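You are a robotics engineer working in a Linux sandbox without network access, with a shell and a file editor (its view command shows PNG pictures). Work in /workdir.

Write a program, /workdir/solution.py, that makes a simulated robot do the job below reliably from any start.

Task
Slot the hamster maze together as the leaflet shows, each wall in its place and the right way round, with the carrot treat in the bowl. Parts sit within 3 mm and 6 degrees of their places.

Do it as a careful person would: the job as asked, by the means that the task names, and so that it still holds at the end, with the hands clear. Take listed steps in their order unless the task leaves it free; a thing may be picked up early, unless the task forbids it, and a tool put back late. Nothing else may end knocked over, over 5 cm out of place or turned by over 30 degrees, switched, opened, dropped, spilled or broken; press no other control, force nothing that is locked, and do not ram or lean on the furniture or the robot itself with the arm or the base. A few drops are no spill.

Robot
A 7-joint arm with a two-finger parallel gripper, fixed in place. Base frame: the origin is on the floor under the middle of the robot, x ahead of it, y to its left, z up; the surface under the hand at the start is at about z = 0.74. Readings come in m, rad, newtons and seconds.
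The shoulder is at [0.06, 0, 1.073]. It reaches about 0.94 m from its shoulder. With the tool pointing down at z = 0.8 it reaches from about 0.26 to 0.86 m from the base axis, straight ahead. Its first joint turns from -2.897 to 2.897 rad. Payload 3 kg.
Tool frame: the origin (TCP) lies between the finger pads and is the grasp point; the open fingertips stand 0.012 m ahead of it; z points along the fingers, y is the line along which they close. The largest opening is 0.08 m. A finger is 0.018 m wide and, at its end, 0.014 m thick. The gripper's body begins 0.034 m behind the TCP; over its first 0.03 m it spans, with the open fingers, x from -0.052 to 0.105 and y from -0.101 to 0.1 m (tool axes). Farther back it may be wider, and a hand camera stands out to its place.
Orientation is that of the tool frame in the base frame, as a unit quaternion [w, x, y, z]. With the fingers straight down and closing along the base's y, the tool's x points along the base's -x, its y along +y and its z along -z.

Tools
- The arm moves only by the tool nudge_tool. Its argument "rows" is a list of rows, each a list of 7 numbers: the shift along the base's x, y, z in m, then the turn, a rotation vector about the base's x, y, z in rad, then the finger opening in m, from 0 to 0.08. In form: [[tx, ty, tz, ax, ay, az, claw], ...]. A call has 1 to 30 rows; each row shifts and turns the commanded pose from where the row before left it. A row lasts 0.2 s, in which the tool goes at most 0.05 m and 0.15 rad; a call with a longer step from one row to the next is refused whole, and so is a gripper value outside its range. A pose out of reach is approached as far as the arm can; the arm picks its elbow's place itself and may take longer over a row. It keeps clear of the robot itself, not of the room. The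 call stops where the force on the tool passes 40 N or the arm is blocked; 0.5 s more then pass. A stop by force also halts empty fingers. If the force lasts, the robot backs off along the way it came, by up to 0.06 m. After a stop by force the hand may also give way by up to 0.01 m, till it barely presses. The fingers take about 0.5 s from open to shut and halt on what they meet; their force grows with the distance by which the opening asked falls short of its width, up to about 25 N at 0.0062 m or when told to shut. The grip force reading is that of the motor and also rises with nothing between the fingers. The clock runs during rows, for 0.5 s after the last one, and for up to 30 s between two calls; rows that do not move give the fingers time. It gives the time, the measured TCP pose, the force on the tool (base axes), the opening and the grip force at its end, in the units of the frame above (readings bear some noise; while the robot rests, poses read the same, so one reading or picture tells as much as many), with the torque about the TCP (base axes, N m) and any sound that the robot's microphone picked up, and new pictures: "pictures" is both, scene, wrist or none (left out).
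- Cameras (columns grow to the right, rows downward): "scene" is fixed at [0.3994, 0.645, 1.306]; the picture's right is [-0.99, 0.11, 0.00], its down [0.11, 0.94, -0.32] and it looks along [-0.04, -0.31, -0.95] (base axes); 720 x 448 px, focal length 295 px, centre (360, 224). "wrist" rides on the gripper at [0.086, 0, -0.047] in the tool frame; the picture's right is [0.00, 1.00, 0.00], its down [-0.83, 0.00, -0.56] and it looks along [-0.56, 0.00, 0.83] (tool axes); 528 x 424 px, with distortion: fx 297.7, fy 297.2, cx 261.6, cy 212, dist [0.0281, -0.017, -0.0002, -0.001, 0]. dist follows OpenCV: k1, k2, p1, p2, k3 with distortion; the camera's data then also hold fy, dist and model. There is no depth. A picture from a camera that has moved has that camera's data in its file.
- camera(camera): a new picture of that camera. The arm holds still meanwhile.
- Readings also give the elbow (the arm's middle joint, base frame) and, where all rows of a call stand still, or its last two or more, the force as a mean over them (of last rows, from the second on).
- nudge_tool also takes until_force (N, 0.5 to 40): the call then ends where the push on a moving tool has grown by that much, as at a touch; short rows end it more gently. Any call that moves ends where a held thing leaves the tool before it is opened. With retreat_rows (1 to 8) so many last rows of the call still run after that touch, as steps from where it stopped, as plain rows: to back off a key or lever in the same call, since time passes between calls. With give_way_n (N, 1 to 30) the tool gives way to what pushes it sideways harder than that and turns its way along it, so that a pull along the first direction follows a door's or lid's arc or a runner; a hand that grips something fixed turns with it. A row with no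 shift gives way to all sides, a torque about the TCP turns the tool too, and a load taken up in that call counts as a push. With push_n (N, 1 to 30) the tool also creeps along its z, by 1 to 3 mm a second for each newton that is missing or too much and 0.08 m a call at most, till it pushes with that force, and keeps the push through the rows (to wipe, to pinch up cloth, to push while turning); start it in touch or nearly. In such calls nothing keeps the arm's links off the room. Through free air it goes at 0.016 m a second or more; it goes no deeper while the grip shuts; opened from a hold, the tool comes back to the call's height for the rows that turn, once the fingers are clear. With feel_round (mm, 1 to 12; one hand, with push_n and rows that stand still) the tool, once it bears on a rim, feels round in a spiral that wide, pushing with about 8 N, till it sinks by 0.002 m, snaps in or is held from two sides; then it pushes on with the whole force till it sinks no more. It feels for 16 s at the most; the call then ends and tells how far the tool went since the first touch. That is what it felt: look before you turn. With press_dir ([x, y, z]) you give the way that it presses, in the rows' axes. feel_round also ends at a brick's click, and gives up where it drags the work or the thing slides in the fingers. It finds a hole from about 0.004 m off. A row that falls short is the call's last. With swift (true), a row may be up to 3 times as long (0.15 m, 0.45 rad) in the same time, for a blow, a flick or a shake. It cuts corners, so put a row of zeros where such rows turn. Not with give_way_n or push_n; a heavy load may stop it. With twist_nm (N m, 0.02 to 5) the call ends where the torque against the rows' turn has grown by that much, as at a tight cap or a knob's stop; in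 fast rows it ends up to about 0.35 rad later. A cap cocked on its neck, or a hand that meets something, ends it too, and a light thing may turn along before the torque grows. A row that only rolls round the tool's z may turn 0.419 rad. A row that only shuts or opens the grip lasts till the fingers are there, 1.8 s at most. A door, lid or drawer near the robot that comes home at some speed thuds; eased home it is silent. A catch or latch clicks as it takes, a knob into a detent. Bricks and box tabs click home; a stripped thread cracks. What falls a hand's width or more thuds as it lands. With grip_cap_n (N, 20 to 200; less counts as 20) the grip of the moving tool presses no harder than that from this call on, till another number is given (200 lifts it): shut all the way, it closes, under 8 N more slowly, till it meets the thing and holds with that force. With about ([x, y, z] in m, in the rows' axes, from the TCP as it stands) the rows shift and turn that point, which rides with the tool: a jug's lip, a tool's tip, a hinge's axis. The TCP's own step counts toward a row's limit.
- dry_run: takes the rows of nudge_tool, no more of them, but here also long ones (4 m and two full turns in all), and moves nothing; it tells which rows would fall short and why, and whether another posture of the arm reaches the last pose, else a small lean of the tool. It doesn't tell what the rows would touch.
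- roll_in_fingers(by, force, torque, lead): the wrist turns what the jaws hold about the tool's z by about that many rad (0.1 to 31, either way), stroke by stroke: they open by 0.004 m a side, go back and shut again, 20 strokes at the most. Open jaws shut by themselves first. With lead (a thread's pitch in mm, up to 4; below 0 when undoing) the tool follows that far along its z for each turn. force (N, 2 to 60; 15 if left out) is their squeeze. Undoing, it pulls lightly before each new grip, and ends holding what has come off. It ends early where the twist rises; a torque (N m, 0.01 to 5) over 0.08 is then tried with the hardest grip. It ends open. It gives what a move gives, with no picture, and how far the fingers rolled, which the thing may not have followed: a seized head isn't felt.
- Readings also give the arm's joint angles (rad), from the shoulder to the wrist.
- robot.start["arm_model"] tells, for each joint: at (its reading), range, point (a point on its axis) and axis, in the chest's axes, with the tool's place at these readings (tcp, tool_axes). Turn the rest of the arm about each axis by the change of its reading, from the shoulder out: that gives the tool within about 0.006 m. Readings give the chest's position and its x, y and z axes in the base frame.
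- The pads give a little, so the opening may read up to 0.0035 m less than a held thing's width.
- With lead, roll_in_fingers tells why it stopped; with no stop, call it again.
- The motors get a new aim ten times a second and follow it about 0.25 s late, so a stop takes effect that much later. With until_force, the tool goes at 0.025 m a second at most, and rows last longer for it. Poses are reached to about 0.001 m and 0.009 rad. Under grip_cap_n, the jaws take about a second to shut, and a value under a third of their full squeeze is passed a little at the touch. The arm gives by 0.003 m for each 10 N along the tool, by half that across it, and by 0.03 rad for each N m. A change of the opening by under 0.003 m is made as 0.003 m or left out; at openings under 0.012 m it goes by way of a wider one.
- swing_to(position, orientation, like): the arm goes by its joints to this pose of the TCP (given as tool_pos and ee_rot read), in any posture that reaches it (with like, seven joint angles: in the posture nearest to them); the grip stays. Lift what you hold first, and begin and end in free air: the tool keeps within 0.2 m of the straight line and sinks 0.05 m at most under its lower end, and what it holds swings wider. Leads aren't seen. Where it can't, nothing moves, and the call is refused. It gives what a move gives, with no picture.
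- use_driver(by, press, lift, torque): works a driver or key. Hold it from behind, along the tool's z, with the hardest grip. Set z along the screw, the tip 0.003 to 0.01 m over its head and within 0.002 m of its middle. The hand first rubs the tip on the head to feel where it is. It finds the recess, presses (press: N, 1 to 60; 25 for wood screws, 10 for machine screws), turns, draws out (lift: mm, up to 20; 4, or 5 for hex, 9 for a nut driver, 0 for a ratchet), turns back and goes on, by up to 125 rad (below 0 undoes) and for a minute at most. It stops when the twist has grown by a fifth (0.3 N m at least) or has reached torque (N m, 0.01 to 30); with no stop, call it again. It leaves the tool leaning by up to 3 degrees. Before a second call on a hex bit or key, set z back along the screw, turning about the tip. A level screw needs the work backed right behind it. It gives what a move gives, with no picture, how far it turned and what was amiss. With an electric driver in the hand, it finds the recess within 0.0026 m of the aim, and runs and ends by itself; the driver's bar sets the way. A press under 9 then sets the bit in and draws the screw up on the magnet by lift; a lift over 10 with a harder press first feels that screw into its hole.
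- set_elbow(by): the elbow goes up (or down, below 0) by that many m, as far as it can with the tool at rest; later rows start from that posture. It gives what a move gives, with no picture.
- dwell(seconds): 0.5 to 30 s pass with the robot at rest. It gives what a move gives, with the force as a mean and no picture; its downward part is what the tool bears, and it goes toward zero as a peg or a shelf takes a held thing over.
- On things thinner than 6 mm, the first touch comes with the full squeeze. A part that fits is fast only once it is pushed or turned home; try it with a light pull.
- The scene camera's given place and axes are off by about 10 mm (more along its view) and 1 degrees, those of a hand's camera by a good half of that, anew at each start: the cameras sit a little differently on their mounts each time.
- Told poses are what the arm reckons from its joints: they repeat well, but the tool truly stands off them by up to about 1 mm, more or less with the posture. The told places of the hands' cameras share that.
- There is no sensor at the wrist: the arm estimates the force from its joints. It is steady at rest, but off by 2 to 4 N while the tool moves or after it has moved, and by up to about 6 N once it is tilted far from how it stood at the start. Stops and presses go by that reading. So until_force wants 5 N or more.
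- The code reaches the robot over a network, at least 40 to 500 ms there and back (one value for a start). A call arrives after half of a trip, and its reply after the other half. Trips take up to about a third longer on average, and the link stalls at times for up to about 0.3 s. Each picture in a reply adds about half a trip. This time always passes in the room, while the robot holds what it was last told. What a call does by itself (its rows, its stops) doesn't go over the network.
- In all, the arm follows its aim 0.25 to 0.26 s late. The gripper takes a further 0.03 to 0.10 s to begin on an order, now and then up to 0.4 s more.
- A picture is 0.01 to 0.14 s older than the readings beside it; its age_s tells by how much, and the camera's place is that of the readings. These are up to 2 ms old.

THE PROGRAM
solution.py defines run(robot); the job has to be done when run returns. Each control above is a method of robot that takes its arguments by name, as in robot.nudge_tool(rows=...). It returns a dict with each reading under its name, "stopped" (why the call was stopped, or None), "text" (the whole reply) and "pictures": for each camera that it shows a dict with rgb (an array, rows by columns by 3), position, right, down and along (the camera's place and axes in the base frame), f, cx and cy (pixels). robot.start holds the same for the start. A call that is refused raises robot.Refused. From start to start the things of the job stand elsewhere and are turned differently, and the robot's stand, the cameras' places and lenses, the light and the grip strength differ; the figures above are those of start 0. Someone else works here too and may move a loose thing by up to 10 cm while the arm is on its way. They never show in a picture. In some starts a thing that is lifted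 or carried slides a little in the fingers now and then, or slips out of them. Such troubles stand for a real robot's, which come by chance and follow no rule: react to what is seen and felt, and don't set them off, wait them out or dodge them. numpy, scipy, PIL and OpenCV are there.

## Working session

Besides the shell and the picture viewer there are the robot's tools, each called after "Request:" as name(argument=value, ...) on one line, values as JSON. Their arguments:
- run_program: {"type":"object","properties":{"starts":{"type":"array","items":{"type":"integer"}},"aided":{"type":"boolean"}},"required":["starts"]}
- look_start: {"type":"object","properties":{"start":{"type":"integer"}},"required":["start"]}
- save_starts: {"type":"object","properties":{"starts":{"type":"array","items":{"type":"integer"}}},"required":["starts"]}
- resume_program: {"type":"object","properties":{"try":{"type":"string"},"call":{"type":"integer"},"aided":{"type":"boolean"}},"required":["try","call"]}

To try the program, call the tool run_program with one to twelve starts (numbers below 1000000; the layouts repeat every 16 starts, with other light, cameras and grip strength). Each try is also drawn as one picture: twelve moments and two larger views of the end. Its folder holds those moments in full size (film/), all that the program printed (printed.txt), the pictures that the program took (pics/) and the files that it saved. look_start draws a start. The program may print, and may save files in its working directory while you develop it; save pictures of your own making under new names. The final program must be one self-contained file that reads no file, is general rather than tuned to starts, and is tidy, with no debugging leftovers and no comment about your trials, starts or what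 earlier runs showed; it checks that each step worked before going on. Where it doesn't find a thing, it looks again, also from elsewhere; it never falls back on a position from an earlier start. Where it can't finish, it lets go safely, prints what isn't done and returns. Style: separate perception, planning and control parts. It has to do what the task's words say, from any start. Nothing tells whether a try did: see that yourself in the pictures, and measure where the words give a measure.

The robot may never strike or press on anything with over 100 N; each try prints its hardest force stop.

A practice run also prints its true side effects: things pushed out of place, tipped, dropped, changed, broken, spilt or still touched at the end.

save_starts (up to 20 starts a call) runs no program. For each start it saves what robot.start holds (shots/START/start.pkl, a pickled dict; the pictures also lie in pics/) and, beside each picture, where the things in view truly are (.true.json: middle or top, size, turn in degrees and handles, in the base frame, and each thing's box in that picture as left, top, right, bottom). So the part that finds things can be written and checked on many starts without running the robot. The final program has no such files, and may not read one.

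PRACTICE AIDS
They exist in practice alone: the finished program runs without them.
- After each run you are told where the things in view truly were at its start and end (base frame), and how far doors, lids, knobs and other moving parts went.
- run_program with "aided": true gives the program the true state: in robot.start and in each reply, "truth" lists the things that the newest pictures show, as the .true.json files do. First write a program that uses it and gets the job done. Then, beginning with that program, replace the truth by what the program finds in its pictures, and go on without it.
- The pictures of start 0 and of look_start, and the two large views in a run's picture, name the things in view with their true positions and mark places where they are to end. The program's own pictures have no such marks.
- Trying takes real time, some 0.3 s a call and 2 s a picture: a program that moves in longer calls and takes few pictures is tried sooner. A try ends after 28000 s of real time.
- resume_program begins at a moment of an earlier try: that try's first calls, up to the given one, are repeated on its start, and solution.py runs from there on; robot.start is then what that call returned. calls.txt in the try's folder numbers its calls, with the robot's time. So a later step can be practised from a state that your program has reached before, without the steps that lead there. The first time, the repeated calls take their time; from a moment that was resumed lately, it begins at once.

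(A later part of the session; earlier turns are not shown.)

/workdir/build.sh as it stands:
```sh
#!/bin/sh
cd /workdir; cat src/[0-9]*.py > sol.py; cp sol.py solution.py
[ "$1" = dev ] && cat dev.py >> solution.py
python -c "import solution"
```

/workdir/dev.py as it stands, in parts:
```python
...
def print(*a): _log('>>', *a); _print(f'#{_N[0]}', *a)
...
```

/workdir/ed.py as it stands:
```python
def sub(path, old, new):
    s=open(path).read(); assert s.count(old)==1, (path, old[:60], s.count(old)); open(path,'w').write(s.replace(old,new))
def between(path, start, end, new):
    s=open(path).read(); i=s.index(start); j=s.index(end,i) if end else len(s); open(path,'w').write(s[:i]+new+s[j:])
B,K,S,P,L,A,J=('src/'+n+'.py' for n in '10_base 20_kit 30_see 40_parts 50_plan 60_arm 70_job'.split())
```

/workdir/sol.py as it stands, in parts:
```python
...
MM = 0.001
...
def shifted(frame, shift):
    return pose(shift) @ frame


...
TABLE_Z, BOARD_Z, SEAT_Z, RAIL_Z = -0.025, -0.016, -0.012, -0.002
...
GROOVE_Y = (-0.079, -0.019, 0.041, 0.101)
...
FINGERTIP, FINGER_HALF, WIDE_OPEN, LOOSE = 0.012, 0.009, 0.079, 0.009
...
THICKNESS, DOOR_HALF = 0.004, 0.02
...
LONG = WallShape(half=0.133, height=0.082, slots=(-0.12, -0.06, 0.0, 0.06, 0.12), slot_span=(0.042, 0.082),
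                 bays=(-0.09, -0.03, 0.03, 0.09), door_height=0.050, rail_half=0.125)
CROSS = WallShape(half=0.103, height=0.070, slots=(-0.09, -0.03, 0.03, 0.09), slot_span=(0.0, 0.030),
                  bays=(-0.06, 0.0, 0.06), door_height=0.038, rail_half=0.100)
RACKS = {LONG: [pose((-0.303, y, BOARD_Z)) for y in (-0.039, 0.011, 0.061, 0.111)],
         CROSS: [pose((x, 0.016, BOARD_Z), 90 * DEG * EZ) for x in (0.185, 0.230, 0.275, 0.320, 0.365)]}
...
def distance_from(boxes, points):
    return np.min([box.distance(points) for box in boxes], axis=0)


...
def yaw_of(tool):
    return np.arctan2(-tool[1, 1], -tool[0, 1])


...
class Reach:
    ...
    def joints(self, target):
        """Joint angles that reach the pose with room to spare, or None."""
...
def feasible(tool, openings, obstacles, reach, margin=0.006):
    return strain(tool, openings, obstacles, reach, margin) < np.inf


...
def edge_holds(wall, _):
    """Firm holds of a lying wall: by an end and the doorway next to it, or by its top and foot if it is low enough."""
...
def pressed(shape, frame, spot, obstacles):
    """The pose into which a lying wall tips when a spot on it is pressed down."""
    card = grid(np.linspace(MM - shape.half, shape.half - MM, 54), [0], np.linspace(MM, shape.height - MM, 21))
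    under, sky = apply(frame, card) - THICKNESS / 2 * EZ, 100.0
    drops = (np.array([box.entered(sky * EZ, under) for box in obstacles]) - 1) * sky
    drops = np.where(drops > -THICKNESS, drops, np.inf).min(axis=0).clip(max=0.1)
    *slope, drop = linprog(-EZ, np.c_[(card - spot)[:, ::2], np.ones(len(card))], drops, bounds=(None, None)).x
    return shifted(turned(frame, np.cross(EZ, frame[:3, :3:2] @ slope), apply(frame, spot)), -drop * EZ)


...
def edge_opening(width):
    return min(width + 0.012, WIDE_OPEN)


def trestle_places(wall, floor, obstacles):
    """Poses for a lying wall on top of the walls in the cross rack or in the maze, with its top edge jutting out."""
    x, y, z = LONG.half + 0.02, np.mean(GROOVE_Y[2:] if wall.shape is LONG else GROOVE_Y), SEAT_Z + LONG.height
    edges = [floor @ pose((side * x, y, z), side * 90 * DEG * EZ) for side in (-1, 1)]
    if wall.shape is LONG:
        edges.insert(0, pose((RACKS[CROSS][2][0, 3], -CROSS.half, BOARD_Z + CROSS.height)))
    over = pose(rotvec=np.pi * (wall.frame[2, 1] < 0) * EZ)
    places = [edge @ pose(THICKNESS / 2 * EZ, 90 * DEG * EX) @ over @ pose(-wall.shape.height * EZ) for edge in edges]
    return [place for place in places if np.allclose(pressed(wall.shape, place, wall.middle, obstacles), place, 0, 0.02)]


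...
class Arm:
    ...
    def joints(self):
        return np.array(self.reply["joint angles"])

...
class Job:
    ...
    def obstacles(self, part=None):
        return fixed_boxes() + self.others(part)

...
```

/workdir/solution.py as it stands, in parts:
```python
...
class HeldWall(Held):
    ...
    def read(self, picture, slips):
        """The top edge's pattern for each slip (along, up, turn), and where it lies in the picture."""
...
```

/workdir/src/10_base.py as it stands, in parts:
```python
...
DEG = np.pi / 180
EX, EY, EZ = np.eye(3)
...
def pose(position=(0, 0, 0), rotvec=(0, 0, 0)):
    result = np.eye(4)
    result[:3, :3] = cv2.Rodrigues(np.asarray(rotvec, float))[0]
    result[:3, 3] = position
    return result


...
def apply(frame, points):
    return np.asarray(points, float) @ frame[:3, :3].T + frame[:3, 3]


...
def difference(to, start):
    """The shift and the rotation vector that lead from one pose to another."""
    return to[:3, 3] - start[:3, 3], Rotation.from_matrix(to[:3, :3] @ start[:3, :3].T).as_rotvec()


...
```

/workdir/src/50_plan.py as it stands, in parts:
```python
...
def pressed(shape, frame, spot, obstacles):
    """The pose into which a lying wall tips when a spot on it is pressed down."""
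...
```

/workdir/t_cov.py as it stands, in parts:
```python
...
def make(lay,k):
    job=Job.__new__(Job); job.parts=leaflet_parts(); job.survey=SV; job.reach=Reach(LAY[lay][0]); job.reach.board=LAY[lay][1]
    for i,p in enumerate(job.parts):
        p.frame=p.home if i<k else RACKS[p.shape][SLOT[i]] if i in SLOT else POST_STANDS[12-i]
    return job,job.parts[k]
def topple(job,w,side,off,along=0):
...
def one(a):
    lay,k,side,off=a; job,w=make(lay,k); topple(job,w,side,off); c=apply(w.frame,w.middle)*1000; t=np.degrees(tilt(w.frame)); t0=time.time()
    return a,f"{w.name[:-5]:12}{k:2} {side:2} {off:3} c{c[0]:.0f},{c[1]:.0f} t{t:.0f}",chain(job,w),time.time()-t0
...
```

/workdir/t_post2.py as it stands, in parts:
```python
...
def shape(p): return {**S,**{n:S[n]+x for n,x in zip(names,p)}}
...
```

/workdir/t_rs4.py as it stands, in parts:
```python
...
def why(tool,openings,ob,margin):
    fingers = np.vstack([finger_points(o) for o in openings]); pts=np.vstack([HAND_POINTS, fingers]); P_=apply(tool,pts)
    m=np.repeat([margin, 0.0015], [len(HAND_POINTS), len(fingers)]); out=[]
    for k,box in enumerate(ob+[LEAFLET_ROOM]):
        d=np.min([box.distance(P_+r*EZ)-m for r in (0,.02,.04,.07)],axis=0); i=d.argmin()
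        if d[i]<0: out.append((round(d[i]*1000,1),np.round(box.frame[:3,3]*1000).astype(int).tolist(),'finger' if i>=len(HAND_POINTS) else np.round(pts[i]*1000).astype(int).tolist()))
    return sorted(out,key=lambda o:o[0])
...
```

```bash
cd /workdir && cat src/70_job.py | sed -n 381,720p
```

```text
        """Sets a post that leans in its hole upright, by shutting the fingers on its head."""
        arm, home = self.arm, nearest_home(post, self.survey.floor)
        yaw = np.arctan2(post.frame[1, 2], post.frame[0, 2])
        tool = min((tool_down(apply(home, POST_HEAD_Z * EZ), yaw + turn) for turn in (0, np.pi)),
                   key=lambda tool: awkward(tool, self.reach))
        arm.opening = post.width + 0.024
        self.travel(shifted(tool, 0.04 * EZ))
        miss = difference(arm.aim, self.look().tool)[0]
        arm.move(shifted(tool, miss), pace=0.01, until_force=6)
        arm.grip(0.0)
        arm.grip(post.width + LOOSE)
        arm.move(shifted(arm.aim, 0.04 * EZ), pace=0.01, rest=0)
        post.frame = home

    def plan_home(self, part):
        candidates = [(cost, hold) for cost, hold in holds(part) if in_sight(part, hold)]
        return plan_carry(part, candidates, homes(part, self.survey.floor), self.obstacles(part), self.reach)

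    def carry_home(self, part, hold, goal):
        self.take(part, hold)
        self.carry_over(goal, part.entry)
        self.release(self.seat(goal, part.entry))

    # After a mishap

    def handy_slots(self, wall):
        """The free rack slots, first those from which a wall can be carried home."""
        def rank(slot):
            return self.planned_at(wall, slot, self.plan_home) is None, np.linalg.norm(slot[:2, 3])

        return sorted(free_slots(wall, self.others(wall)), key=rank)

    def rack(self):
        """Stands the held wall in the rack. It is first pressed on a rail, which sets it level in the fingers."""
        arm, wall, depth = self.arm, self.held.part, RAIL_Z - BOARD_Z
        in_hands = self.held.in_hand, self.held.gripped
        for along, in_hand, slot in product((0, 0.02, -0.02), in_hands, self.handy_slots(wall)):
            self.held.in_hand, hold, slot = in_hand, inverse(in_hand), slot @ pose(along * EX)
            if feasible(slot @ hold, [wall.width + LOOSE], self.obstacles(wall), self.reach):
                break
        else:
            raise Trouble(f"no slot can be reached with the {wall.name}")
        on_rail = slot @ pose((0, np.mean(RAIL_SIDES), depth))
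        self.carry_over(on_rail, 0.0)
        arm.lower((on_rail @ hold)[2, 3] - 0.012, 6.0)
        arm.press(10.0)
        view = self.survey.view(arm.look(), [])
        wall.frame = on_rail
        self.held = follow(wall, view)
        arm.move(shifted(arm.aim, 0.008 * EZ), pace=0.008, rest=2)
        self.seat(slot, depth)
        self.release(slot)
        wall.frame = self.read_slot(wall, slot)

    def set_down(self):
        """Lowers the held part where it is until it rests on something, and lets go."""
        arm = self.arm
        arm.lower((at_height(self.held.part.home, TABLE_Z) @ inverse(self.held.in_hand))[2, 3], 5.0)
        self.release(arm.tool @ self.held.in_hand)

    def put_back(self):
        """Puts a small part back where it was taken from."""
        part = self.held.part
        self.carry_over(part.rest, part.entry)
        if isinstance(part, Post) and tilt(part.rest) < 10 * DEG:
            self.release(self.seat(part.rest, part.entry + 0.002))
        else:
            self.set_down()

    def let_go(self):
        """Frees the hand after a mishap. Returns whether the part's place is known afterwards."""
        arm, part = self.arm, self.held and self.held.part
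        try:
            if isinstance(part, Wall) and part.least_gap < arm.gap < 1.5 * part.width:
                self.rack()
                return True
            if part and arm.gap > part.least_gap:
                (self.set_down if isinstance(part, Wall) else self.put_back)()
        except Trouble as trouble:
            print(f"{part.name}: {trouble}")
            if self.held and arm.gap > part.least_gap:
                self.set_down()
        if self.held:
            part.frame, self.held = arm.tool @ self.held.in_hand, None
        arm.grip(min(arm.gap + 0.02, WIDE_OPEN))
        arm.move(at_height(arm.aim, max(arm.aim[2, 3], 0.16)))
        return False

    # Small parts that can't be taken where they are

    def planned_at(self, part, frame, plan):
        """The plan that there would be for a part if it were at another pose."""
        frame, part.frame = part.frame, frame
        result = plan(part)
        part.frame = frame
        return result

    def rake(self, part, plan):
        """Slides a small part to a place for which there is a plan, with a post that then goes back where it was."""
        arm = self.arm
        post = min((post for post in self.posts() if post is not part),
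                   key=lambda post: np.linalg.norm(post.frame[:3, 3] - part.frame[:3, 3]))
        obstacles = fixed_boxes() + self.others(part, post)
        rakes = list(islice(plan_rakes(part, post, obstacles, self.reach), 12))
        if not rakes:
            raise Trouble(f"the {part.name} can't be reached")
        hold, way, end = next((rake for rake in rakes if self.planned_at(part, rake[2], plan)), rakes[0])
        self.take(post, hold)
        self.carry_over(way[0], BOWL_HEIGHT)
        self.bring(shifted(way[0], (BOWL_HEIGHT + 0.01) * EZ), 2)
        if not arm.lower((way[0] @ inverse(self.held.in_hand))[2, 3]):
            arm.move(*(shifted(arm.aim, frame[:3, 3] - way[0][:3, 3]) for frame in way[1:]), pace=0.03, until_force=7)
            part.frame = end
        self.put_back()

    def rearrange(self, part, plan):
        """Puts a part down anew as planned, or first slides it to where that can be done."""
        planned = plan(part)
        if planned:
            hold, goal = planned
            self.take(part, hold)
            self.travel(shifted(goal @ inverse(self.held.in_hand), 0.015 * EZ))
            self.set_down()
        else:
            self.rake(part, plan)
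        return False

    # Fallen walls

    def plan_pinch(self, wall):
        return plan_pinch(wall, free_slots(wall, self.others(wall)), self.obstacles(wall), self.reach)

    def plan_lifting(self, wall, holds_of):
        @cache
        def places():
            return [place for place in trestle_places(wall, self.survey.floor, obstacles)
                    if self.planned_at(wall, place, self.plan_pinch)]

        obstacles = self.obstacles(wall)
        return plan_lifting(holds_of(wall, obstacles), places, obstacles, self.reach) if lying(wall.frame) else None

    def lift_clear(self):
        """Raises the held wall a little, and aside if it would catch on something on its way up."""
        arm, wall = self.arm, self.held.part
        raised = shifted(arm.aim, 0.015 * EZ)
        aside = way_up(raised, arm.gap, wall_box(wall.shape, self.held.in_hand), self.obstacles(wall))
        if arm.move(raised, shifted(raised, aside + 0.005 * EZ), pace=0.008, until_force=6):
            raise Trouble(f"the {wall.name} is caught on something")

    def pinch(self, wall, tool, opening, hold):
        """Takes a fallen wall by its faces and stands it in the rack. It lines up with the fingers as they rise."""
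        arm = self.arm
        arm.opening = opening
        self.travel(shifted(tool, 0.04 * wall.frame[:3, 2]))
        if arm.move(tool, pace=0.01, until_force=6):
            raise Trouble(f"the fingers met something at the {wall.name}")
        arm.grip(0.0)
        arm.move(shifted(tool, 0.015 * EZ), pace=0.008)
        if arm.move(shifted(arm.aim, -wall.shape.height * tool[2, 2] * EZ), pace=0.01, until_force=6):
            raise Trouble(f"the {wall.name} is caught on something")
        self.clasp(wall)
        self.held = Held(wall, inverse(hold))
        self.lift_clear()
        self.rack()

    def lay_on_trestle(self, wall, tool, hold, width, place):
        """Lifts a lying wall by its edges onto the standing walls, where it can be taken by its faces."""
        arm = self.arm
        arm.opening = edge_opening(width)
        self.travel(shifted(tool, 0.04 * EZ))
        tool = shifted(tool, difference(arm.aim, self.look(wall).tool)[0])
        if arm.move(shifted(tool, 0.008 * EZ), pace=0.01, until_force=6):
            raise Trouble(f"the fingers met something at the {wall.name}")
        arm.lower(tool[2, 3] - 0.006, 5.0, pace=0.001)
        arm.grip(0.0)
        if abs(arm.gap - width) > 0.005:
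            raise Trouble(f"the {wall.name} is not in the fingers")
        self.held = Held(wall, inverse(hold))
        arm.move(shifted(arm.aim, 0.008 * EZ), pace=0.008)
        self.lift_clear()
        self.carry_over(place, 0.0)
        self.set_down()
        self.follow_up(wall)

    def touch(self, first):
        """Brings the shut fingers down beside a fallen wall."""
        self.arm.opening = 0.0
        self.travel(shifted(first, 0.04 * EZ))
        if self.arm.move(first, pace=0.008, until_force=6):
            raise Trouble("the fingers met something on their way down")

    def back_off(self, way):
        back = shifted(self.arm.aim, -0.004 * way)
        self.arm.move(back, shifted(back, 0.04 * EZ), pace=0.01, rest=0)

    def shove(self, wall, path, end):
        """Pushes a fallen wall along with the shut fingers."""
        arm = self.arm
        self.touch(path[0])
        arm.move(*path[1:], pace=0.003, until_force=6)
        wall.frame = shifted(end, difference(arm.aim, path[-1])[0] * (1, 1, 0))
        self.back_off(unit(difference(path[1], path[0])[0]))
        self.follow_up(wall)

    def right(self, wall, arc, way):
        """Presses on the end of a wedged wall and takes it upright, so that it drops into its slot."""
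        arm = self.arm
        self.touch(shifted(arc[0], -RUN_UP * way))
        arm.move(shifted(arc[0], RUN_UP * way), pace=0.002, until_force=6)
        arm.rub([shifted(arm.aim, difference(tool, arc[0])[0]) for tool in arc[1:]], 7.0, way)
        self.back_off(way)
        self.find(wall)

    def follow_up(self, wall):
        """Looks where a fallen wall has got to after it was moved."""
        frame = self.look_over(wall, self.overview(wall.shape, wall), wall.frame)
        if frame is None:
            raise Trouble(f"the {wall.name} is not where it was put")
        wall.frame = frame

    def rescue(self, wall):
        """One step toward standing a fallen wall in its rack again: by the surest means, or a shove that allows it."""
        if CROSS not in self.before:
            self.before[CROSS] = self.overview(CROSS, wall)
        self.latest, obstacles = {}, self.obstacles(wall)
        if planned := plan_righting(wall, obstacles, self.reach):
            return self.right(wall, *planned)
        shoves = plan_shoves(wall, obstacles, self.reach)
        for plan, act in ((self.plan_pinch, self.pinch),
                          (partial(self.plan_lifting, holds_of=edge_holds), self.lay_on_trestle),
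                          (partial(self.plan_lifting, holds_of=slit_holds), self.lay_on_trestle)):
            if planned := plan(wall):
                return act(wall, *planned)
            for shove in shoves:
                if self.planned_at(wall, shove[1], plan):
                    return self.shove(wall, *shove)
        others = self.others(wall)
        at_present = openness(wall, wall.frame, others)
        shoves = [(path, end) for path, end in shoves if len(path) < 6 and openness(wall, end, others) > at_present + MM]
        if not shoves:
            raise Trouble(f"the {wall.name} can't be reached")
        self.shove(wall, *max(shoves, key=lambda shove: openness(wall, shove[1], others)))

    # The order of work

    def advance(self, part):
        """Takes one step toward bringing a part home. Returns whether its place is known afterwards."""
        obstacles = self.obstacles(part)
        if isinstance(part, (Wall, Post)) and above_home(part, self.survey.floor):
            (self.press_home if isinstance(part, Wall) else self.straighten)(part)
            return self.check(part)
        if isinstance(part, Wall):
            if slot_at(part.frame) is None:
                self.rescue(part)
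                return True
            self.before, part.rest = {part.shape: self.latest.get(part.shape) or self.overview(part.shape)}, part.frame
        if isinstance(part, Bowl) and tilt(part.frame) > 50 * DEG:
            return self.rearrange(part, lambda bowl: plan_tipping(bowl, obstacles, self.reach))
        if plan := self.plan_home(part):
            self.carry_home(part, *plan)
            return self.check(part)
        if isinstance(part, Post):
            places = [place for place in resting_places(part, obstacles)
                      if self.planned_at(part, place, self.plan_home)]
            return self.rearrange(part, lambda post: plan_carry(post, holds(post), places, obstacles, self.reach))
        if not isinstance(part, Wall):
            self.rake(part, self.plan_home)
            return False
        plan = plan_carry(part, holds(part), self.handy_slots(part)[:1], obstacles, self.reach)
        if not plan:
            raise Trouble(f"the {part.name} can't be reached")
        self.take(part, plan[0])
        self.rack()
        return True

    def fit(self, part, known=True):
        """Brings a part home, whatever happens to it on the way. Returns whether it is there."""
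        known = known and part.frame is not None
        for attempt in range(ATTEMPTS + 1):
            try:
                if not known:
                    self.find(part)
                if at_home(part, self.survey.floor):
                    return True
                if attempt < ATTEMPTS:
                    known = self.advance(part)
            except Trouble as trouble:
                print(f"{part.name}: {trouble}")
                known = self.let_go()
                if part.frame is None:
                    break
        return False

    def recheck_posts(self):
        """Work on one post can tip the other in its hole, so each is looked at again after the other was touched."""
        for post in self.posts() * 3:
            seen = self.check(post)
            if seen and at_home(post, self.survey.floor):
                return
            self.done.remove(post)
            if not self.fit(post, seen):
                return
            self.done.append(post)

    def prepare(self):
        self.find_maze_floor()
        for shape in (CROSS, LONG):
            self.read_rack(shape)
        self.read_stands()

    def build(self):
        self.prepare()
        for part in self.parts:
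            if part not in self.done:
                if not self.fit(part):
                    break
                self.done.append(part)
        else:
            self.recheck_posts()
        self.go_to_look(FLOOR_VIEWS)


def run(robot):
    job = Job(robot)
    try:
        job.build()
    except Trouble as trouble:
        print(trouble)
    left = [part.name for part in job.parts if part not in job.done]
    print(f"Not in place: {', '.join(left)}." if left else "The maze is complete.")
```

```bash
cd /workdir && cat t_rs6.py; cat t_cov.py; sed -n 295,312p src/50_plan.py; cat src/20_kit.py
```

```text
from t_cov import *
for lay,k,side,off in eval(sys.argv[1]):
    job,w=make(lay,k); topple(job,w,side,off); ob=job.obstacles(w); print(lay,w.name,np.round(apply(w.frame,w.middle)*1000),np.degrees(tilt(w.frame)).round(),np.round(box_points(wall_box(w.shape,w.frame),np.inf)[:,2]*1000))
    show(job,w)
    if lying(w.frame):
      for h in (edge_holds,slit_holds):
        res=[(why(t,(edge_opening(wd),wd),ob,.002),hold,wd,t) for _,t,hold,wd in h(w,ob) if job.reach.joints(t) is not None]
        res.sort(key=lambda r:-(r[0][0][0] if r[0] else 0))
        for y,hold,wd,t in res[:2]: print('  ',np.round(hold[:3,3]*1000),round(wd*1000),'lean',round(np.degrees(np.arccos(-t[2,2]))),[(float(a),b,c) for a,b,c in y])
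from t_rs4 import *
import glob,os
def layouts():
    if os.path.exists('lay.pkl'): return pickle.load(open('lay.pkl','rb'))
    L={}
    for d in sorted(glob.glob('runs/05[34]_*'))+sorted(glob.glob('runs/046_*')):
        n=int(d.split('start')[1])%16
        if n not in L: x=pickle.load(open(d+'/log.pkl','rb')); L[n]=(x['start'],x['survey']['board'])
    pickle.dump(L,open('lay.pkl','wb')); return L
LAY=layouts(); SLOT={2:0,3:2,4:1,5:3,6:0,7:3,8:1,9:2,10:4}
class SV: floor=np.eye(4)
def make(lay,k):
    job=Job.__new__(Job); job.parts=leaflet_parts(); job.survey=SV; job.reach=Reach(LAY[lay][0]); job.reach.board=LAY[lay][1]
    for i,p in enumerate(job.parts):
        p.frame=p.home if i<k else RACKS[p.shape][SLOT[i]] if i in SLOT else POST_STANDS[12-i]
    return job,job.parts[k]
def topple(job,w,side,off,along=0):
    ob=job.obstacles(w); card=box_points(wall_box(w.shape,np.eye(4)),.002); card=card[card[:,2]>.012]
    foot=w.frame@pose((along*MM,-side*off*MM,0)); foot=at_height(foot,-.002 if abs(off)<9 else BOARD_Z+.001)
    for a in np.arange(0,130,.5):
        f=foot@pose(rotvec=side*a*DEG*EX)
        if distance_from(ob,apply(f,card)).min()<0: break
    if lying(f):
        for _ in range(8): f=pressed(w.shape,f,w.middle,ob)
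    w.frame=f
class Done(Exception): pass
def chain(job,w):
    log=[]
    def end(name):
        def f(*a): log.append(name if name!='lift' else 'lift%d/%d'%(a[3]*1000,np.degrees(np.arccos(min(1,abs(a[2][1,2]))))));raise Done
        return f
    def shove(wall,path,e): log.append('%d,%d'%tuple(np.round((apply(e,w.middle)-apply(w.frame,w.middle))[:2]*1000))); w.frame=e
    job.pinch,job.lay_on_trestle,job.right,job.shove=end('pinch'),end('lift'),end('right'),shove; job.before={CROSS:1}
    try:
        for _ in range(4): job.rescue(w)
        log.append('LOOP')
    except Done: pass
    except Trouble: log.append('NONE')
    return '>'.join(log)
def one(a):
    lay,k,side,off=a; job,w=make(lay,k); topple(job,w,side,off); c=apply(w.frame,w.middle)*1000; t=np.degrees(tilt(w.frame)); t0=time.time()
    return a,f"{w.name[:-5]:12}{k:2} {side:2} {off:3} c{c[0]:.0f},{c[1]:.0f} t{t:.0f}",chain(job,w),time.time()-t0
if __name__=='__main__':
    if len(sys.argv)==1:
        for n in sorted(LAY): r=make(n,2)[0].reach; print(n,np.round(apply(inverse(r.board)@r.chest,r.points[0])*1000),round(np.degrees(np.arctan2(r.board[1,0],r.board[0,0]))))
        sys.exit()
    from multiprocessing import Pool
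    lays,ks,offs=(eval('['+s+']') for s in sys.argv[1:4])
    R=Pool(2).map(one,[(l,k,s,o) for k in ks for s in (-1,1) for o in offs for l in lays],1)
    for i in range(0,len(R),len(lays)): print(R[i][1],'|',' | '.join(r[2] for r in R[i:i+len(lays)]),' %.0fs'%max(r[3] for r in R[i:i+len(lays)]))
        if cost >= best_cost:
            break
        cost += strain(part.frame @ hold, (open_width(part), part.width), obstacles, reach)
        for goal in sorted(goals, key=lambda goal: awkward(goal @ hold, reach)):
            total = cost + 0.3 * awkward(goal @ hold, reach)
            if total >= best_cost:
                break
            total += strain(goal @ hold, [part.width + LOOSE], obstacles, reach)
            if total < best_cost:
                best_cost, best = total, (hold, as_held(part, goal, hold))
    return best


def edge_hold(cost, frame, x, z, width, yaw=0, roll=0, leans=(0, 8)):
    """Holds of a lying wall by two edges that are `width` apart, on either side of the spot (x, z) on its face.

    Each is (cost, the tool's pose, the tool's pose in the wall's frame, width).
    """
# ----------------------------------------------------------------------------------------------
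# The kit and the hand
# ----------------------------------------------------------------------------------------------

TABLE_HEIGHT, TABLE_EDGE_Y = 0.74, -0.24
TABLE_Z, BOARD_Z, SEAT_Z, RAIL_Z = -0.025, -0.016, -0.012, -0.002
FLOOR_HALF = (0.141, 0.121)
BOARD_LOW, BOARD_HIGH = (-0.440, -0.179), (0.400, 0.151)
GROOVE_Y = (-0.079, -0.019, 0.041, 0.101)
GROOVE_HALF = (0.1333, 0.0022)
RAIL_SIDES = (0.0022, 0.0082)
BOWL_SEAT, BOWL_SEAT_RADIUS = (0.090, -0.049), 0.0153
POST_HOLES, POST_HOLE_RADIUS = {"green": (-0.126, -0.109), "red": (0.090, -0.109)}, 0.0042

MOUNT = np.array([[0, -0.8270, -0.5622, 0.0858],
                  [1, 0, 0, 0],
                  [0, -0.5622, 0.8270, -0.0478],
                  [0, 0, 0, 1]])
FINGERTIP, FINGER_HALF, WIDE_OPEN, LOOSE = 0.012, 0.009, 0.079, 0.009
PAD_THICKNESS, PAD_END = 0.0093, 0.0089


def finger_boxes(tool, gap, margin=0.0):
    """The fingers, which widen from their pads toward the hand."""
    boxes = []
    for side in (-1, 1):
        for outer, half_width, back, front in ((0.015, FINGER_HALF, -0.008, FINGERTIP), (0.021, 0.0105, -0.018, -0.008),
                                               (0.028, 0.0105, -0.045, -0.018)):
            boxes.append(Box.between((-half_width - margin, side * (gap / 2 - margin), back - margin),
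                                     (half_width + margin, side * (gap / 2 + outer + margin), front + margin), tool))
    return boxes


THICKNESS, DOOR_HALF = 0.004, 0.02
BOWL_RADIUS, BOWL_BORE, BOWL_FOOT, BOWL_HEIGHT = 0.017, 0.0138, 0.015, 0.027
CARROT_SIDE = 0.015
POST_HEIGHT, POST_RADIUS, POST_HEAD_RADIUS, POST_HEAD_SPAN = 0.121, 0.004, 0.008, (0.100, 0.112)
POST_HEAD_Z, POST_NECK_Z = np.mean(POST_HEAD_SPAN), 0.0897

# Each paint as the logarithms of red to green and of blue to green.
PAINTS = {"blue": (-0.74, 0.51), "green": (-0.72, -0.67), "brown": (0.29, -0.66), "yellow": (0.35, -2.1),
          "white": (0.07, -0.13), "pink": (0.5, 0.02), "red": (1.6, -0.3)}
SHAFT_HUE = (0.4, -0.65)


@dataclass(frozen=True)
class WallShape:
    """A wall's own frame: origin in the middle of its lower edge, x along it, z up."""
    half: float
    height: float
    slots: tuple
    slot_span: tuple
    bays: tuple
    door_height: float
    rail_half: float


LONG = WallShape(half=0.133, height=0.082, slots=(-0.12, -0.06, 0.0, 0.06, 0.12), slot_span=(0.042, 0.082),
                 bays=(-0.09, -0.03, 0.03, 0.09), door_height=0.050, rail_half=0.125)
CROSS = WallShape(half=0.103, height=0.070, slots=(-0.09, -0.03, 0.03, 0.09), slot_span=(0.0, 0.030),
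                  bays=(-0.06, 0.0, 0.06), door_height=0.038, rail_half=0.100)
RACKS = {LONG: [pose((-0.303, y, BOARD_Z)) for y in (-0.039, 0.011, 0.061, 0.111)],
         CROSS: [pose((x, 0.016, BOARD_Z), 90 * DEG * EZ) for x in (0.185, 0.230, 0.275, 0.320, 0.365)]}
POST_STANDS = [pose((x, -0.109, BOARD_Z)) for x in (-0.360, -0.300)]


class Part:
    """A loose part. All its poses are in the board frame.

    `home` is where it belongs and `entry` how far it travels down into that place. `frame` is where it was last
    seen, or None while it is lost, and `rest` the place in a rack or stand that it came from. `middle` is a point
    in its own frame. Fingers that hold it are at most about `width` and at least `least_gap` apart, and it may
    slide down in them by about `sag`. `aims` are the offsets (mm along and across the jaws) at which it is offered
    to its place, one after the other.
    """

    entry, sag = -SEAT_Z, 0.003
    aims = (0, 0), (0, 0), (0, 0.7), (0, -0.7), (1, 0), (-1, 0)

    def __init__(self, name, home):
        self.name, self.home = name, home
        self.frame = self.rest = None


class Bowl(Part):
    width, least_gap, middle = 2 * BOWL_RADIUS, 0.017, EZ * BOWL_HEIGHT / 2

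    def boxes(self, frame):
        return [Box.between((-BOWL_FOOT, -BOWL_FOOT, 0), (BOWL_FOOT, BOWL_FOOT, BOWL_HEIGHT),
                            frame @ pose(rotvec=turn * EZ)) for turn in (0, 45 * DEG)]


class Carrot(Part):
    width, least_gap, middle, entry = CARROT_SIDE, 0.0075, np.zeros(3), 0.006

    def boxes(self, frame):
        return [Box(frame, np.full(3, CARROT_SIDE / 2))]


class Post(Part):
    width, least_gap, middle, sag = 2 * POST_HEAD_RADIUS, 0.004, EZ * POST_HEIGHT / 2, 0.018
    aims = (0, 0), (1.2, 0), (-1.2, 0), (2.2, 0), (0.6, 0.9), (0.6, -0.9), (-2.2, 0), (3.3, 0), (-3.3, 0)

    def __init__(self, colour):
        super().__init__(f"{colour} post", pose((*POST_HOLES[colour], SEAT_Z)))
        self.colour = colour

    def boxes(self, frame):
        neck = POST_HEAD_SPAN[0]
        return [Box.between((-r, -r, low), (r, r, high), frame)
                for r, low, high in ((POST_RADIUS, 0, neck), (POST_HEAD_RADIUS, neck, POST_HEIGHT))]


class Wall(Part):
    width, least_gap, sag = THICKNESS, 0.002, 0.04

    def __init__(self, colour, shape, line, doors=()):
        """`line` counts the grooves from the posts' side, or the long walls' slots from the left."""
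        home = (pose((0, GROOVE_Y[line], SEAT_Z)) if shape is LONG else
                pose((LONG.slots[line], np.mean(GROOVE_Y), 0), 90 * DEG * EZ))
        super().__init__(f"{colour} {'long' if shape is LONG else 'cross'} wall", home)
        self.colour, self.shape, self.middle = colour, shape, EZ * shape.height / 2
        self.entry = -SEAT_Z if shape is LONG else SEAT_Z + LONG.height
        self.doors = np.array([bay in doors for bay in range(len(shape.bays))])
        self.symmetric = np.array_equal(self.doors, self.doors[::-1])

    def boxes(self, frame):
        return [wall_box(self.shape, frame)]

    def in_doorway(self, points, margin=0.0):
        beside = np.abs(points[..., :1] - np.array(self.shape.bays)[self.doors])
        return np.any(beside < DOOR_HALF + margin, axis=-1) & (points[..., 2] < self.shape.door_height + margin)


def wall_box(shape, frame, margin=0.0):
    return Box.between((-shape.half - margin, -THICKNESS / 2 - margin, 0),
                       (shape.half + margin, THICKNESS / 2 + margin, shape.height + margin), frame)


def leaflet_parts():
    """The parts in the order of the leaflet's steps 2 to 7."""
    return [Bowl("bowl", pose((*BOWL_SEAT, SEAT_Z))),
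            Carrot("carrot", pose((*BOWL_SEAT, SEAT_Z + BOWL_HEIGHT + 0.002))),
            Wall("blue", LONG, 2, (0, 2)), Wall("brown", LONG, 3),
            Wall("green", LONG, 0, (0,)), Wall("yellow", LONG, 1, (1, 3)),
            Wall("white", CROSS, 2, (0, 2)), Wall("red", CROSS, 1, (0, 1, 2)), Wall("brown", CROSS, 0),
            Wall("pink", CROSS, 3, (1, 2)), Wall("brown", CROSS, 4),
            Post("red"), Post("green")]


def fixed_boxes():
    """The table, the board, the maze floor, the racks' rails and the posts' stands."""
    boxes = [Box.between((-0.7, TABLE_EDGE_Y, -0.1), (0.7, 0.5, TABLE_Z)),
             Box.between((*BOARD_LOW, -0.1), (*BOARD_HIGH, BOARD_Z)),
             Box.between((-FLOOR_HALF[0], -FLOOR_HALF[1], -0.1), (*FLOOR_HALF, 0))]
    across, height = RAIL_SIDES[1], RAIL_Z - BOARD_Z
    boxes += [Box.between((-shape.rail_half, -across, 0), (shape.rail_half, across, height), frame)
              for shape, frames in RACKS.items() for frame in frames]
    return boxes + [Box.between((-0.010, -0.010, 0), (0.010, 0.010, height), frame) for frame in POST_STANDS]


def ground_level(point):
    if np.all(np.abs(point[:2]) < FLOOR_HALF):
        return 0.0
    return BOARD_Z if np.all((point[:2] > BOARD_LOW) & (point[:2] < BOARD_HIGH)) else TABLE_Z


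def on_table(point):
    return abs(point[0]) < 0.6 and TABLE_EDGE_Y - 0.02 < point[1] < 0.25


def tilt(frame):
    return np.arccos(np.clip(frame[2, 2], -1, 1))
```

```bash
cd /workdir && cat > t_x.py <<'E'
from t_cov import *
np.set_printoptions(suppress=True,precision=3,linewidth=150)
for lay,k in ((4,4),(0,5),(0,2),(0,6),(0,10)):
    job,w=make(lay,k); topple(job,w,-1,0); ob=job.obstacles(w)
    x, y, z = LONG.half + 0.02, np.mean(GROOVE_Y[2:] if w.shape is LONG else GROOVE_Y), SEAT_Z + LONG.height
    edges = [pose((side * x, y, z), side * 90 * DEG * EZ) for side in (-1, 1)]
    if w.shape is LONG:
        edges.insert(0, pose((RACKS[CROSS][2][0, 3], -CROSS.half, BOARD_Z + CROSS.height)))
    over = pose(rotvec=np.pi * (w.frame[2, 1] < 0) * EZ)
    places = [edge @ pose(THICKNESS / 2 * EZ, 90 * DEG * EX) @ over @ pose(-w.shape.height * EZ) for edge in edges]
    for p in places:
        q=pressed(w.shape,p,w.middle,ob)
        print(w.name,np.round(apply(p,w.middle)*1000),np.round(apply(q,w.middle)*1000),np.round(np.degrees(difference(q,p)[1]),1))
E
./build.sh dev; python t_x.py; grep -n "def entered" -A14 src/10_base.py; diff <(grep -n "def trestle_places" -A14 old/src_ctx14a/50_plan.py | cut -d- -f2-) /dev/null
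```

```text
green long wall [275. -62.  56.] [275. -62.  -0.] [0. 0. 0.]
green long wall [-112.   71.   72.] [-112.   71.    2.] [0. 0. 0.]
green long wall [112.  71.  72.] [112.  71.   9.] [-8.5  0.   0. ]
yellow long wall [275. -62.  56.] [275. -62.  -0.] [0. 0. 0.]
yellow long wall [-112.   71.   72.] [-112.   71.    2.] [0. 0. 0.]
yellow long wall [112.  71.  72.] [112.  71.   9.] [-8.5  0.   0. ]
blue long wall [275. -62.  56.] [275. -62.  -0.] [0. 0. 0.]
blue long wall [-112.   71.   72.] [-112.   71.    2.] [0. 0. 0.]
blue long wall [112.  71.  72.] [112.  71.   9.] [-8.5  0.   0. ]
white cross wall [-118.   11.   72.] [-118.   11.   72.] [0. 0. 0.]
white cross wall [118.  11.  72.] [118.  11.  72.] [0. 0. 0.]
brown cross wall [-118.   11.   72.] [-118.   11.   72.] [0. 0. 0.]
brown cross wall [118.  11.  72.] [118.  11.  72.] [0. 0. 0.]
101:    def entered(self, eye, points):
102-        """At what share of its length each sight line from the eye to a point enters the box; infinite if it misses."""
103-        back = inverse(self.frame)
104-        eye = apply(back, eye)
105-        ray = apply(back, points) - eye + 1e-12
106-        a, b = (-self.half - eye) / ray, (self.half - eye) / ray
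107-        enter, leave = np.minimum(a, b).max(axis=-1), np.maximum(a, b).min(axis=-1)
108-        return np.where((enter < leave) & (leave > 0), enter, np.inf)
109-
110-
1,15d0
< 374:def trestle_places(wall, floor):
<     """Poses for a lying wall on top of the full cross rack or the maze's long walls, with its top edge jutting out."""
<     if wall.shape is LONG:
<         edges = [pose((RACKS[CROSS][2][0, 3], -CROSS.half, BOARD_Z + CROSS.height))]
<     else:
<         x, y, z = LONG.half + 0.02, np.mean(GROOVE_Y), SEAT_Z + LONG.height
<         edges = [floor @ pose((side * x, y, z), side * 90 * DEG * EZ) for side in (-1, 1)]
<     over = pose(rotvec=np.pi * (wall.frame[2, 1] < 0) * EZ)
<     return [edge @ pose(THICKNESS / 2 * EZ, 90 * DEG * EX) @ over @ pose(-wall.shape.height * EZ) for edge in edges]
< 
< 
< def plan_lifting(candidates, places, obstacles, reach):
<     """The best way to lift a lying wall by its edges to one of the places: (tool pose, hold, width, place) or None."""
<     for _, tool, hold, width in sorted(candidates, key=lambda item: item[0] + awkward(item[1], reach)):
<         if feasible(tool, (edge_opening(width), width), obstacles, reach, 0.002):
```

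```bash
cd /workdir && python - <<'E'
from ed import *
sub(L,"np.linspace(MM - shape.half, shape.half - MM, 54), [0], np.linspace(MM, shape.height - MM, 21))","np.linspace(MM - shape.half, shape.half - MM, 76), [0], np.linspace(MM, shape.height - MM, 24))")
sub(L,"""    return [place for place in places if np.allclose(pressed(wall.shape, place, wall.middle, obstacles), place, 0, 0.02)]
""","""    halves = [wall.middle + np.outer(np.arange(0.01, wall.shape.half, 0.002), side * EX) for side in (-1, 1)]
    return [place for place in places
            if all(distance_from(obstacles, apply(place, half)).min() < THICKNESS for half in halves)]
""")
E
./build.sh dev; python t_x.py; time python t_rs6.py "[(4,4,-1,0),(0,5,-1,7),(0,5,-1,12)]"
```

```text
green long wall [275. -62.  56.] [275. -62.  56.] [0. 0. 0.]
green long wall [-112.   71.   72.] [-112.   71.   72.] [0. 0. 0.]
green long wall [112.  71.  72.] [112.  71.  72.] [0. 0. 0.]
yellow long wall [275. -62.  56.] [275. -62.  56.] [0. 0. 0.]
yellow long wall [-112.   71.   72.] [-112.   71.   72.] [0. 0. 0.]
yellow long wall [112.  71.  72.] [112.  71.  72.] [0. 0. 0.]
blue long wall [275. -62.  56.] [275. -62.  56.] [0. 0. 0.]
blue long wall [-112.   71.   72.] [-112.   71.    2.] [0. 0. 0.]
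blue long wall [112.  71.  72.] [112.  71.   9.] [-8.7  0.   0. ]
white cross wall [-118.   11.   72.] [-118.   11.   72.] [0. 0. 0.]
white cross wall [118.  11.  72.] [118.  11.  72.] [0. 0. 0.]
brown cross wall [-118.   11.   72.] [-118.   11.   72.] [0. 0. 0.]
brown cross wall [118.  11.  72.] [118.  11.  72.] [0. 0. 0.]
4 green long wall [-303.   52.   -0.] 90.0 [ 2.  2.  2.  2. -2. -2. -2. -2.]
 shoves ['12,0/90', '24,0/90', '36,0/90']
 right False pinch False 
 places [1, 1, 0]
  edge_holds 30 reach 30 room 13 ok 13 plan True [1, 1, 1]
  slit_holds 504 reach 70 room 1 ok 1 plan True [0, 0, 0]
 22s
   [-122.  -12.    6.] 23 lean 8 []
   [-122.  -12.    4.] 23 lean 0 []
   [-130.   -9.   54.] 11 lean 18 []
   [-130.   -8.   54.] 11 lean 22 [(-0.5, [-303, 61, -9], 'finger')]
0 yellow long wall [-303.  158.  -16.] 101.0 [ -6. -21.  -6. -21. -10. -25. -10. -25.]
 shoves ['12,0/100', '24,0/100']
 right False pinch False 
 places [1, 1, 0]
  edge_holds 30 reach 30 room 3 ok 3 plan False [0, 0]
  slit_holds 504 reach 131 room 0 ok 0 plan False [0, 0]
 17s
   [122. -12.  16.] 23 lean 11 []
   [122. -12.  14.] 23 lean 3 []
   [-62. -15.  21.] 42 lean 30 [(-6.8, [-303, 111, -9], 'finger')]
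   [-60. -15.  21.] 42 lean 36 [(-6.8, [-303, 111, -9], 'finger')]
0 yellow long wall [-303.  164.  -17.] 99.0 [ -8. -21.  -8. -21. -12. -25. -12. -25.]
 shoves ['12,0/99', '24,0/99', '36,0/99', '48,0/99', '60,0/99', '72,0/99', '84,0/99', '96,0/99', '108,0/99', '120,0/99', '132,0/99']
 right False pinch False 
 places [1, 1, 0]
  edge_holds 30 reach 30 room 7 ok 7 plan False [0, 0, 0, 0, 0, 0, 0, 0, 0, 0, 0]
  slit_holds 504 reach 125 room 0 ok 0 plan False [0, 0, 0, 0, 0, 0, 0, 0, 0, 0, 0]
 45s
   [122. -12.   8.] 23 lean 9 []
   [122. -12.   6.] 23 lean 1 []
   [-62. -15.  21.] 42 lean 29 [(-7.6, [-303, 111, -9], 'finger')]
   [-60. -15.  21.] 42 lean 36 [(-7.6, [-303, 111, -9], 'finger')]
real	2m2.923s
user	2m2.719s
sys	0m0.304s
```

```bash
cd /workdir && cat t_rs4.py | head -40; cat > t_x.py <<'E'
from t_cov import *
np.set_printoptions(suppress=True,precision=3,linewidth=150)
job,w=make(0,5); topple(job,w,-1,7); ob=job.obstacles(w)
print(w.frame)
pl=trestle_places(w,np.eye(4),ob)
for _,t,hold,wd in edge_holds(w,ob):
    if feasible(t,(edge_opening(wd),wd),ob,job.reach,.002):
        for p in pl:
            T=shifted(p,.004*EZ)@hold
            print(np.round(T[:3,3]*1000),round(np.degrees(yaw_of(T))),[job.reach.joints(shifted(T,r*EZ)) is not None for r in (0,.13)],why(T,[wd+LOOSE],ob,.002))
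E
python t_x.py
```

```text
from t_rs import *
def why(tool,openings,ob,margin):
    fingers = np.vstack([finger_points(o) for o in openings]); pts=np.vstack([HAND_POINTS, fingers]); P_=apply(tool,pts)
    m=np.repeat([margin, 0.0015], [len(HAND_POINTS), len(fingers)]); out=[]
    for k,box in enumerate(ob+[LEAFLET_ROOM]):
        d=np.min([box.distance(P_+r*EZ)-m for r in (0,.02,.04,.07)],axis=0); i=d.argmin()
        if d[i]<0: out.append((round(d[i]*1000,1),np.round(box.frame[:3,3]*1000).astype(int).tolist(),'finger' if i>=len(HAND_POINTS) else np.round(pts[i]*1000).astype(int).tolist()))
    return sorted(out,key=lambda o:o[0])
if __name__=='__main__':
  for n in sys.argv[1:]:
    job,w,R=case(n); ob=job.obstacles(w)
    for h in (edge_holds,slit_holds):
        res=[(why(t,(edge_opening(wd),wd),ob,.002),hold,wd,t) for _,t,hold,wd in h(w,ob) if job.reach.joints(t) is not None]
        res.sort(key=lambda r:-(r[0][0][0] if r[0] else 0)); print(n,h.__name__)
        for y,hold,wd,t in res[:5]: print('  ',np.round(hold[:3,3]*1000),round(wd*1000),'lean',round(np.degrees(np.arccos(-t[2,2]))),y, job.reach.joints(shifted(t,.13*EZ)) is not None)
[[ 1.     0.     0.    -0.303]
 [ 0.    -0.185  0.983  0.117]
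 [ 0.    -0.983 -0.185 -0.008]
 [ 0.     0.     0.     1.   ]]
[154. -37.  72.] 180 [False, False] []
[-87. 192.  88.] 90 [True, True] [(np.float64(-70.5), [50, 362, 80], [-20, -101, -102])]
[ 87. -50.  88.] -90 [True, True] []
[154. -35.  72.] 180 [True, False] []
[-85. 192.  88.] 90 [True, True] [(np.float64(-70.5), [50, 362, 80], [-20, -101, -95])]
[ 85. -50.  88.] -90 [True, True] []
[154. -39.  72.] 180 [True, False] []
[-89. 192.  88.] 90 [True, True] [(np.float64(-70.5), [50, 362, 80], [-20, -101, -95])]
[ 89. -50.  88.] -90 [True, True] []
```

```bash
cd /workdir && python - <<'E'
from ed import *
sub(L,"""        edges.insert(0, pose((RACKS[CROSS][2][0, 3], -CROSS.half, BOARD_Z + CROSS.height)))
""","""        front = RACKS[CROSS][2][0, 3], -CROSS.half, BOARD_Z + CROSS.height
        edges[:0] = [pose(front, turn * DEG * EZ) for turn in (0, 20, -20)]
""")
E
./build.sh dev; python t_x.py | cut -c1-100; cat > t_y.py <<'E'
from t_cov import *
for a in [(0,5,-1,7),(0,5,-1,12),(13,5,-1,7),(4,5,-1,7),(4,4,-1,0)]: print(one(a))
E
time python t_y.py
```

```text
[[ 1.     0.     0.    -0.303]
 [ 0.    -0.185  0.983  0.117]
 [ 0.    -0.983 -0.185 -0.008]
 [ 0.     0.     0.     1.   ]]
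[154. -37.  72.] 180 [False, False] []
[138. -83.  72.] -160 [False, False] [(np.float64(-2.9), [0, -79, 29], 'finger')]
[183.   1.  72.] 160 [True, True] []
[-87. 192.  88.] 90 [True, True] [(np.float64(-70.5), [50, 362, 80], [-20, -101, -102])]
[ 87. -50.  88.] -90 [True, True] []
[154. -35.  72.] 180 [True, False] []
[138. -81.  72.] -160 [False, False] [(np.float64(-3.4), [0, -79, 29], 'finger')]
[184.   2.  72.] 160 [True, True] []
[-85. 192.  88.] 90 [True, True] [(np.float64(-70.5), [50, 362, 80], [-20, -101, -95])]
[ 85. -50.  88.] -90 [True, True] []
[154. -39.  72.] 180 [True, False] []
[139. -85.  72.] -160 [False, False] [(np.float64(-0.5), [0, -79, 29], 'finger')]
[183.  -2.  72.] 160 [True, True] []
[-89. 192.  88.] 90 [True, True] [(np.float64(-70.5), [50, 362, 80], [-20, -101, -95])]
[ 89. -50.  88.] -90 [True, True] []
((0, 5, -1, 7), 'yellow long  5 -1   7 c-303,158 t101', 'lift23/0', 8.663045883178711)
((0, 5, -1, 12), 'yellow long  5 -1  12 c-303,164 t99', 'lift23/0', 16.26890230178833)
((13, 5, -1, 7), 'yellow long  5 -1   7 c-303,158 t101', 'lift23/0', 7.546460151672363)
((4, 5, -1, 7), 'yellow long  5 -1   7 c-303,158 t101', 'lift23/7', 7.350939035415649)
((4, 4, -1, 0), 'green long   4 -1   0 c-303,52 t90', 'lift23/0', 7.619194746017456)
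real	1m9.619s
user	1m9.321s
sys	0m0.283s
```

```bash
cd /workdir; cat dev_slip.py; cat sl.sh; cat dev.py | head -60
```

```text
# practice only: lets walls go on purpose, to exercise the recovery
_DROPPED = []; _rng = [None]
_carry_home = Job.carry_home
def _dropping(self, part, hold, goal):
    if _rng[0] is None: _rng[0] = np.random.default_rng(int(abs(self.arm.frame[0, 3]) * 1e7) % 100000 + SEED)
    rng = _rng[0]
    if not isinstance(part, Wall) or part in _DROPPED or rng.random() > (0.8 if part.colour == 'brown' else 0.45):
        _DROPPED.append(part); return _carry_home(self, part, hold, goal)
    _DROPPED.append(part); self.take(part, hold); arm = self.arm
    way = self.way_to(shifted(goal, (part.entry + self.held.sag + 0.01) * EZ) @ inverse(self.held.in_hand))
    lengths = np.cumsum([np.linalg.norm(difference(b, a)[0]) for a, b in pairwise([arm.aim] + way)])
    at = rng.uniform(0.05, lengths[0] + 0.03) if rng.random() < 0.85 else rng.uniform(lengths[0], lengths[-1])
    k = min(int(np.searchsorted(lengths, at)), len(way) - 1); a = ([arm.aim] + way)[k]; u = 1 - (lengths[k] - at) / (lengths[k] - ([0] + list(lengths))[k] + 1e-9)
    d, r = difference(way[k], a); off = rng.normal(size=3) * 0.002 * (1, 1, 0)
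    arm.move(*way[:k], shifted(turned(a, u * r, a[:3, 3]), u * d + off), rest=0)
    arm.opening = 0.014; arm.move(rest=3); arm.grip(0.0)
    raise Trouble(f"LET GO at {arm.tool[:3, 3] * 1000}")
Job.carry_home = _dropping
_fit = Job.fit
def _fit2(self, part, *a): return True if isinstance(part, Post) else _fit(self, part, *a)
Job.fit = _fit2; Job.recheck_posts = lambda self: None
#!/bin/bash
# short log from a call number on: sl.sh try from [to]
awk -v a=$2 -v b=${3:-9999} '/^   #/{n=substr($1,2)+0} n>=a && n<=b' runs/$1/log.txt | grep -v "^   #\|measure\|sight\|rises\|overview" | sed 's/TRUE c/T/; s/ tilt.*//; s/  */ /g' | cut -c1-${W:-140}


# ---- development log (not part of the final program)
import pickle as _pickle, time as _time, base64 as _b64, traceback as _tb
np.set_printoptions(precision=1, suppress=True, linewidth=190)
_BEFORE = [None]; _LAST = [0]; _STATE = {}; _RESUME = None; _LOG = []; _JOB = [None]; _N = [0]; _TXT = []; _TRUTH = {}; _SUM = []
_print = print
def _log(*a): _TXT.append(' '.join(str(x) for x in a))
def print(*a): _log('>>', *a); _print(f'#{_N[0]}', *a)
def _r(T, ref=None):
    d, r = difference(T, np.eye(4) if ref is None else ref); return f"{d*1000} {r/DEG}"
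def _truth(part):
    arm = _JOB[0].arm; reply = arm.robot.last
    c = [t for t in reply.get('truth') or [] if all(w in t['name'] for w in part.name.split()) and 'centre' in t]
    if not c or part.frame is None: return ''
    ref = apply(part.frame, part.middle)
    t = min(c, key=lambda t: np.linalg.norm(apply(inverse(arm.frame), t['centre']) - ref))
    return f"TRUE c{apply(inverse(arm.frame), t['centre'])*1000} yaw {t['yaw']-np.arctan2(arm.frame[1,0],arm.frame[0,0])/DEG:.0f} tilt {t['tilt']} z{(np.array(t['foot_top_z'])-.765)*1000}"
def _p(part, frame=None):
    frame = part.frame if frame is None else frame
    if frame is None: return 'None'
    return f"c{apply(frame, part.middle)*1000} yaw {np.arctan2(frame[1,0],frame[0,0])/DEG:.1f} roll {np.arctan2(frame[2,1],frame[2,2])/DEG:.1f} pitch {-np.arcsin(frame[2,0])/DEG:.1f}"
class _Robot:
    def __init__(self, robot):
        self._r = robot; self.start = robot.start; self.last = {}; self.Refused = robot.Refused
        if _RESUME: self.start = {**_pickle.loads(_b64.b64decode(_RESUME))['start'], **robot.start}
    def __getattr__(self, name):
        f = getattr(self._r, name)
        def call(**k):
            job = _JOB[0]
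            _STATE[_N[0]] = dict(frames=[(p.frame, p.rest, p in job.done) for p in job.parts], held=job.held is not None, floor=job.survey and job.survey.floor, before=_BEFORE[0], board=job.arm.frame)
            rep = f(**k); _N[0] += 1
            if name == 'camera':
                self.last = rep
                d = {c: {**p, 'rgb': cv2.imencode('.png', np.asarray(p['rgb'], np.uint8))[1]} for c, p in rep['pictures'].items()}
                _LOG.append(dict(n=_N[0], pictures=d, truth=rep.get('truth'), gap=job.arm.gap, held=job.held and (job.held.part.name, job.held.in_hand), frames=[(p.name, p.frame) for p in job.parts], floor=job.survey and job.survey.floor, board=job.arm.frame))
                _LAST[0] = len(_LOG) - 1
            elif name != 'dry_run':
                A = job.arm; T = inverse(A.frame) @ turned(tool_pose(rep), A.skew)
                extra = [l[:100] for l in rep['text'].split('\n') if 'sound' in l or 'hear' in l or 'reach' in l]
                _log(f"   #{_N[0]} {name[:5]} t{rep['clock']:.0f} at{T[:3,3]*1000} off{_r(T, A.aim)} F{A.frame[:3,:3].T@rep['contact_force']} gap {rep['finger_gap']*1000:.1f} q3 {rep['joint angles'][2]:.2f} w{rep['joint angles'][4]:.1f},{rep['joint angles'][5]:.1f}", ('TOUCH' if 'changed by as much' in (rep['stopped'] or '') else (rep['stopped'] or '').replace('stopped in ','')[:45]), *extra)
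            return rep
        return call
def _wrap(cls, name, after=None, before=None):
    f = cls[name] if isinstance(cls, dict) else getattr(cls, name)
    def g(self, *a, **k):
        if before: before(self, *a, **k)
        r = f(self, *a, **k)
        if after: after(self, r, *a, **k)
        return r
    if isinstance(cls, dict): cls[name] = g
    else: setattr(cls, name, g)
def _after_measure(self, r, view): _log(f"  pic{len(_LOG)-1} measure {r} slid {_r(self.in_hand, self.gripped)}")
_wrap(HeldRound, 'measure', _after_measure); _wrap(HeldWall, 'measure', _after_measure)
_wrap(Job, 'sight_load', lambda self, r: _log('  sight', _p(self.held.part), _truth(self.held.part)))
def _before_fit(self, part, *a): _log(f'== {part.name} (call {_N[0]})'); _SUM.append(_N[0])
_wrap(Job, 'overview', lambda self, r, *a: _log(f' overview pics {len(_LOG)-2} {len(_LOG)-1}'))
_wrap(Job, 'fit', before=_before_fit)
_wrap(Job, 'take', before=lambda self, part, hold: _log(f" take {_p(part)} hold {hold[:3,3]*1000} lean {np.arcsin(-hold[2,0])/DEG:.0f}", _truth(part)))
_wrap(Job, 'find', lambda self, r, part: _log(f" found pic{len(_LOG)-1} {_p(part)}", _truth(part)))
```

```bash
cd /workdir && ./build.sh dev; (echo; echo "SEED = 2"; cat dev_slip.py) >> solution.py; cp -r src old/src_ctx15a; python -c "import ast;ast.parse(open('solution.py').read())"
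```

```text
(no output)
```

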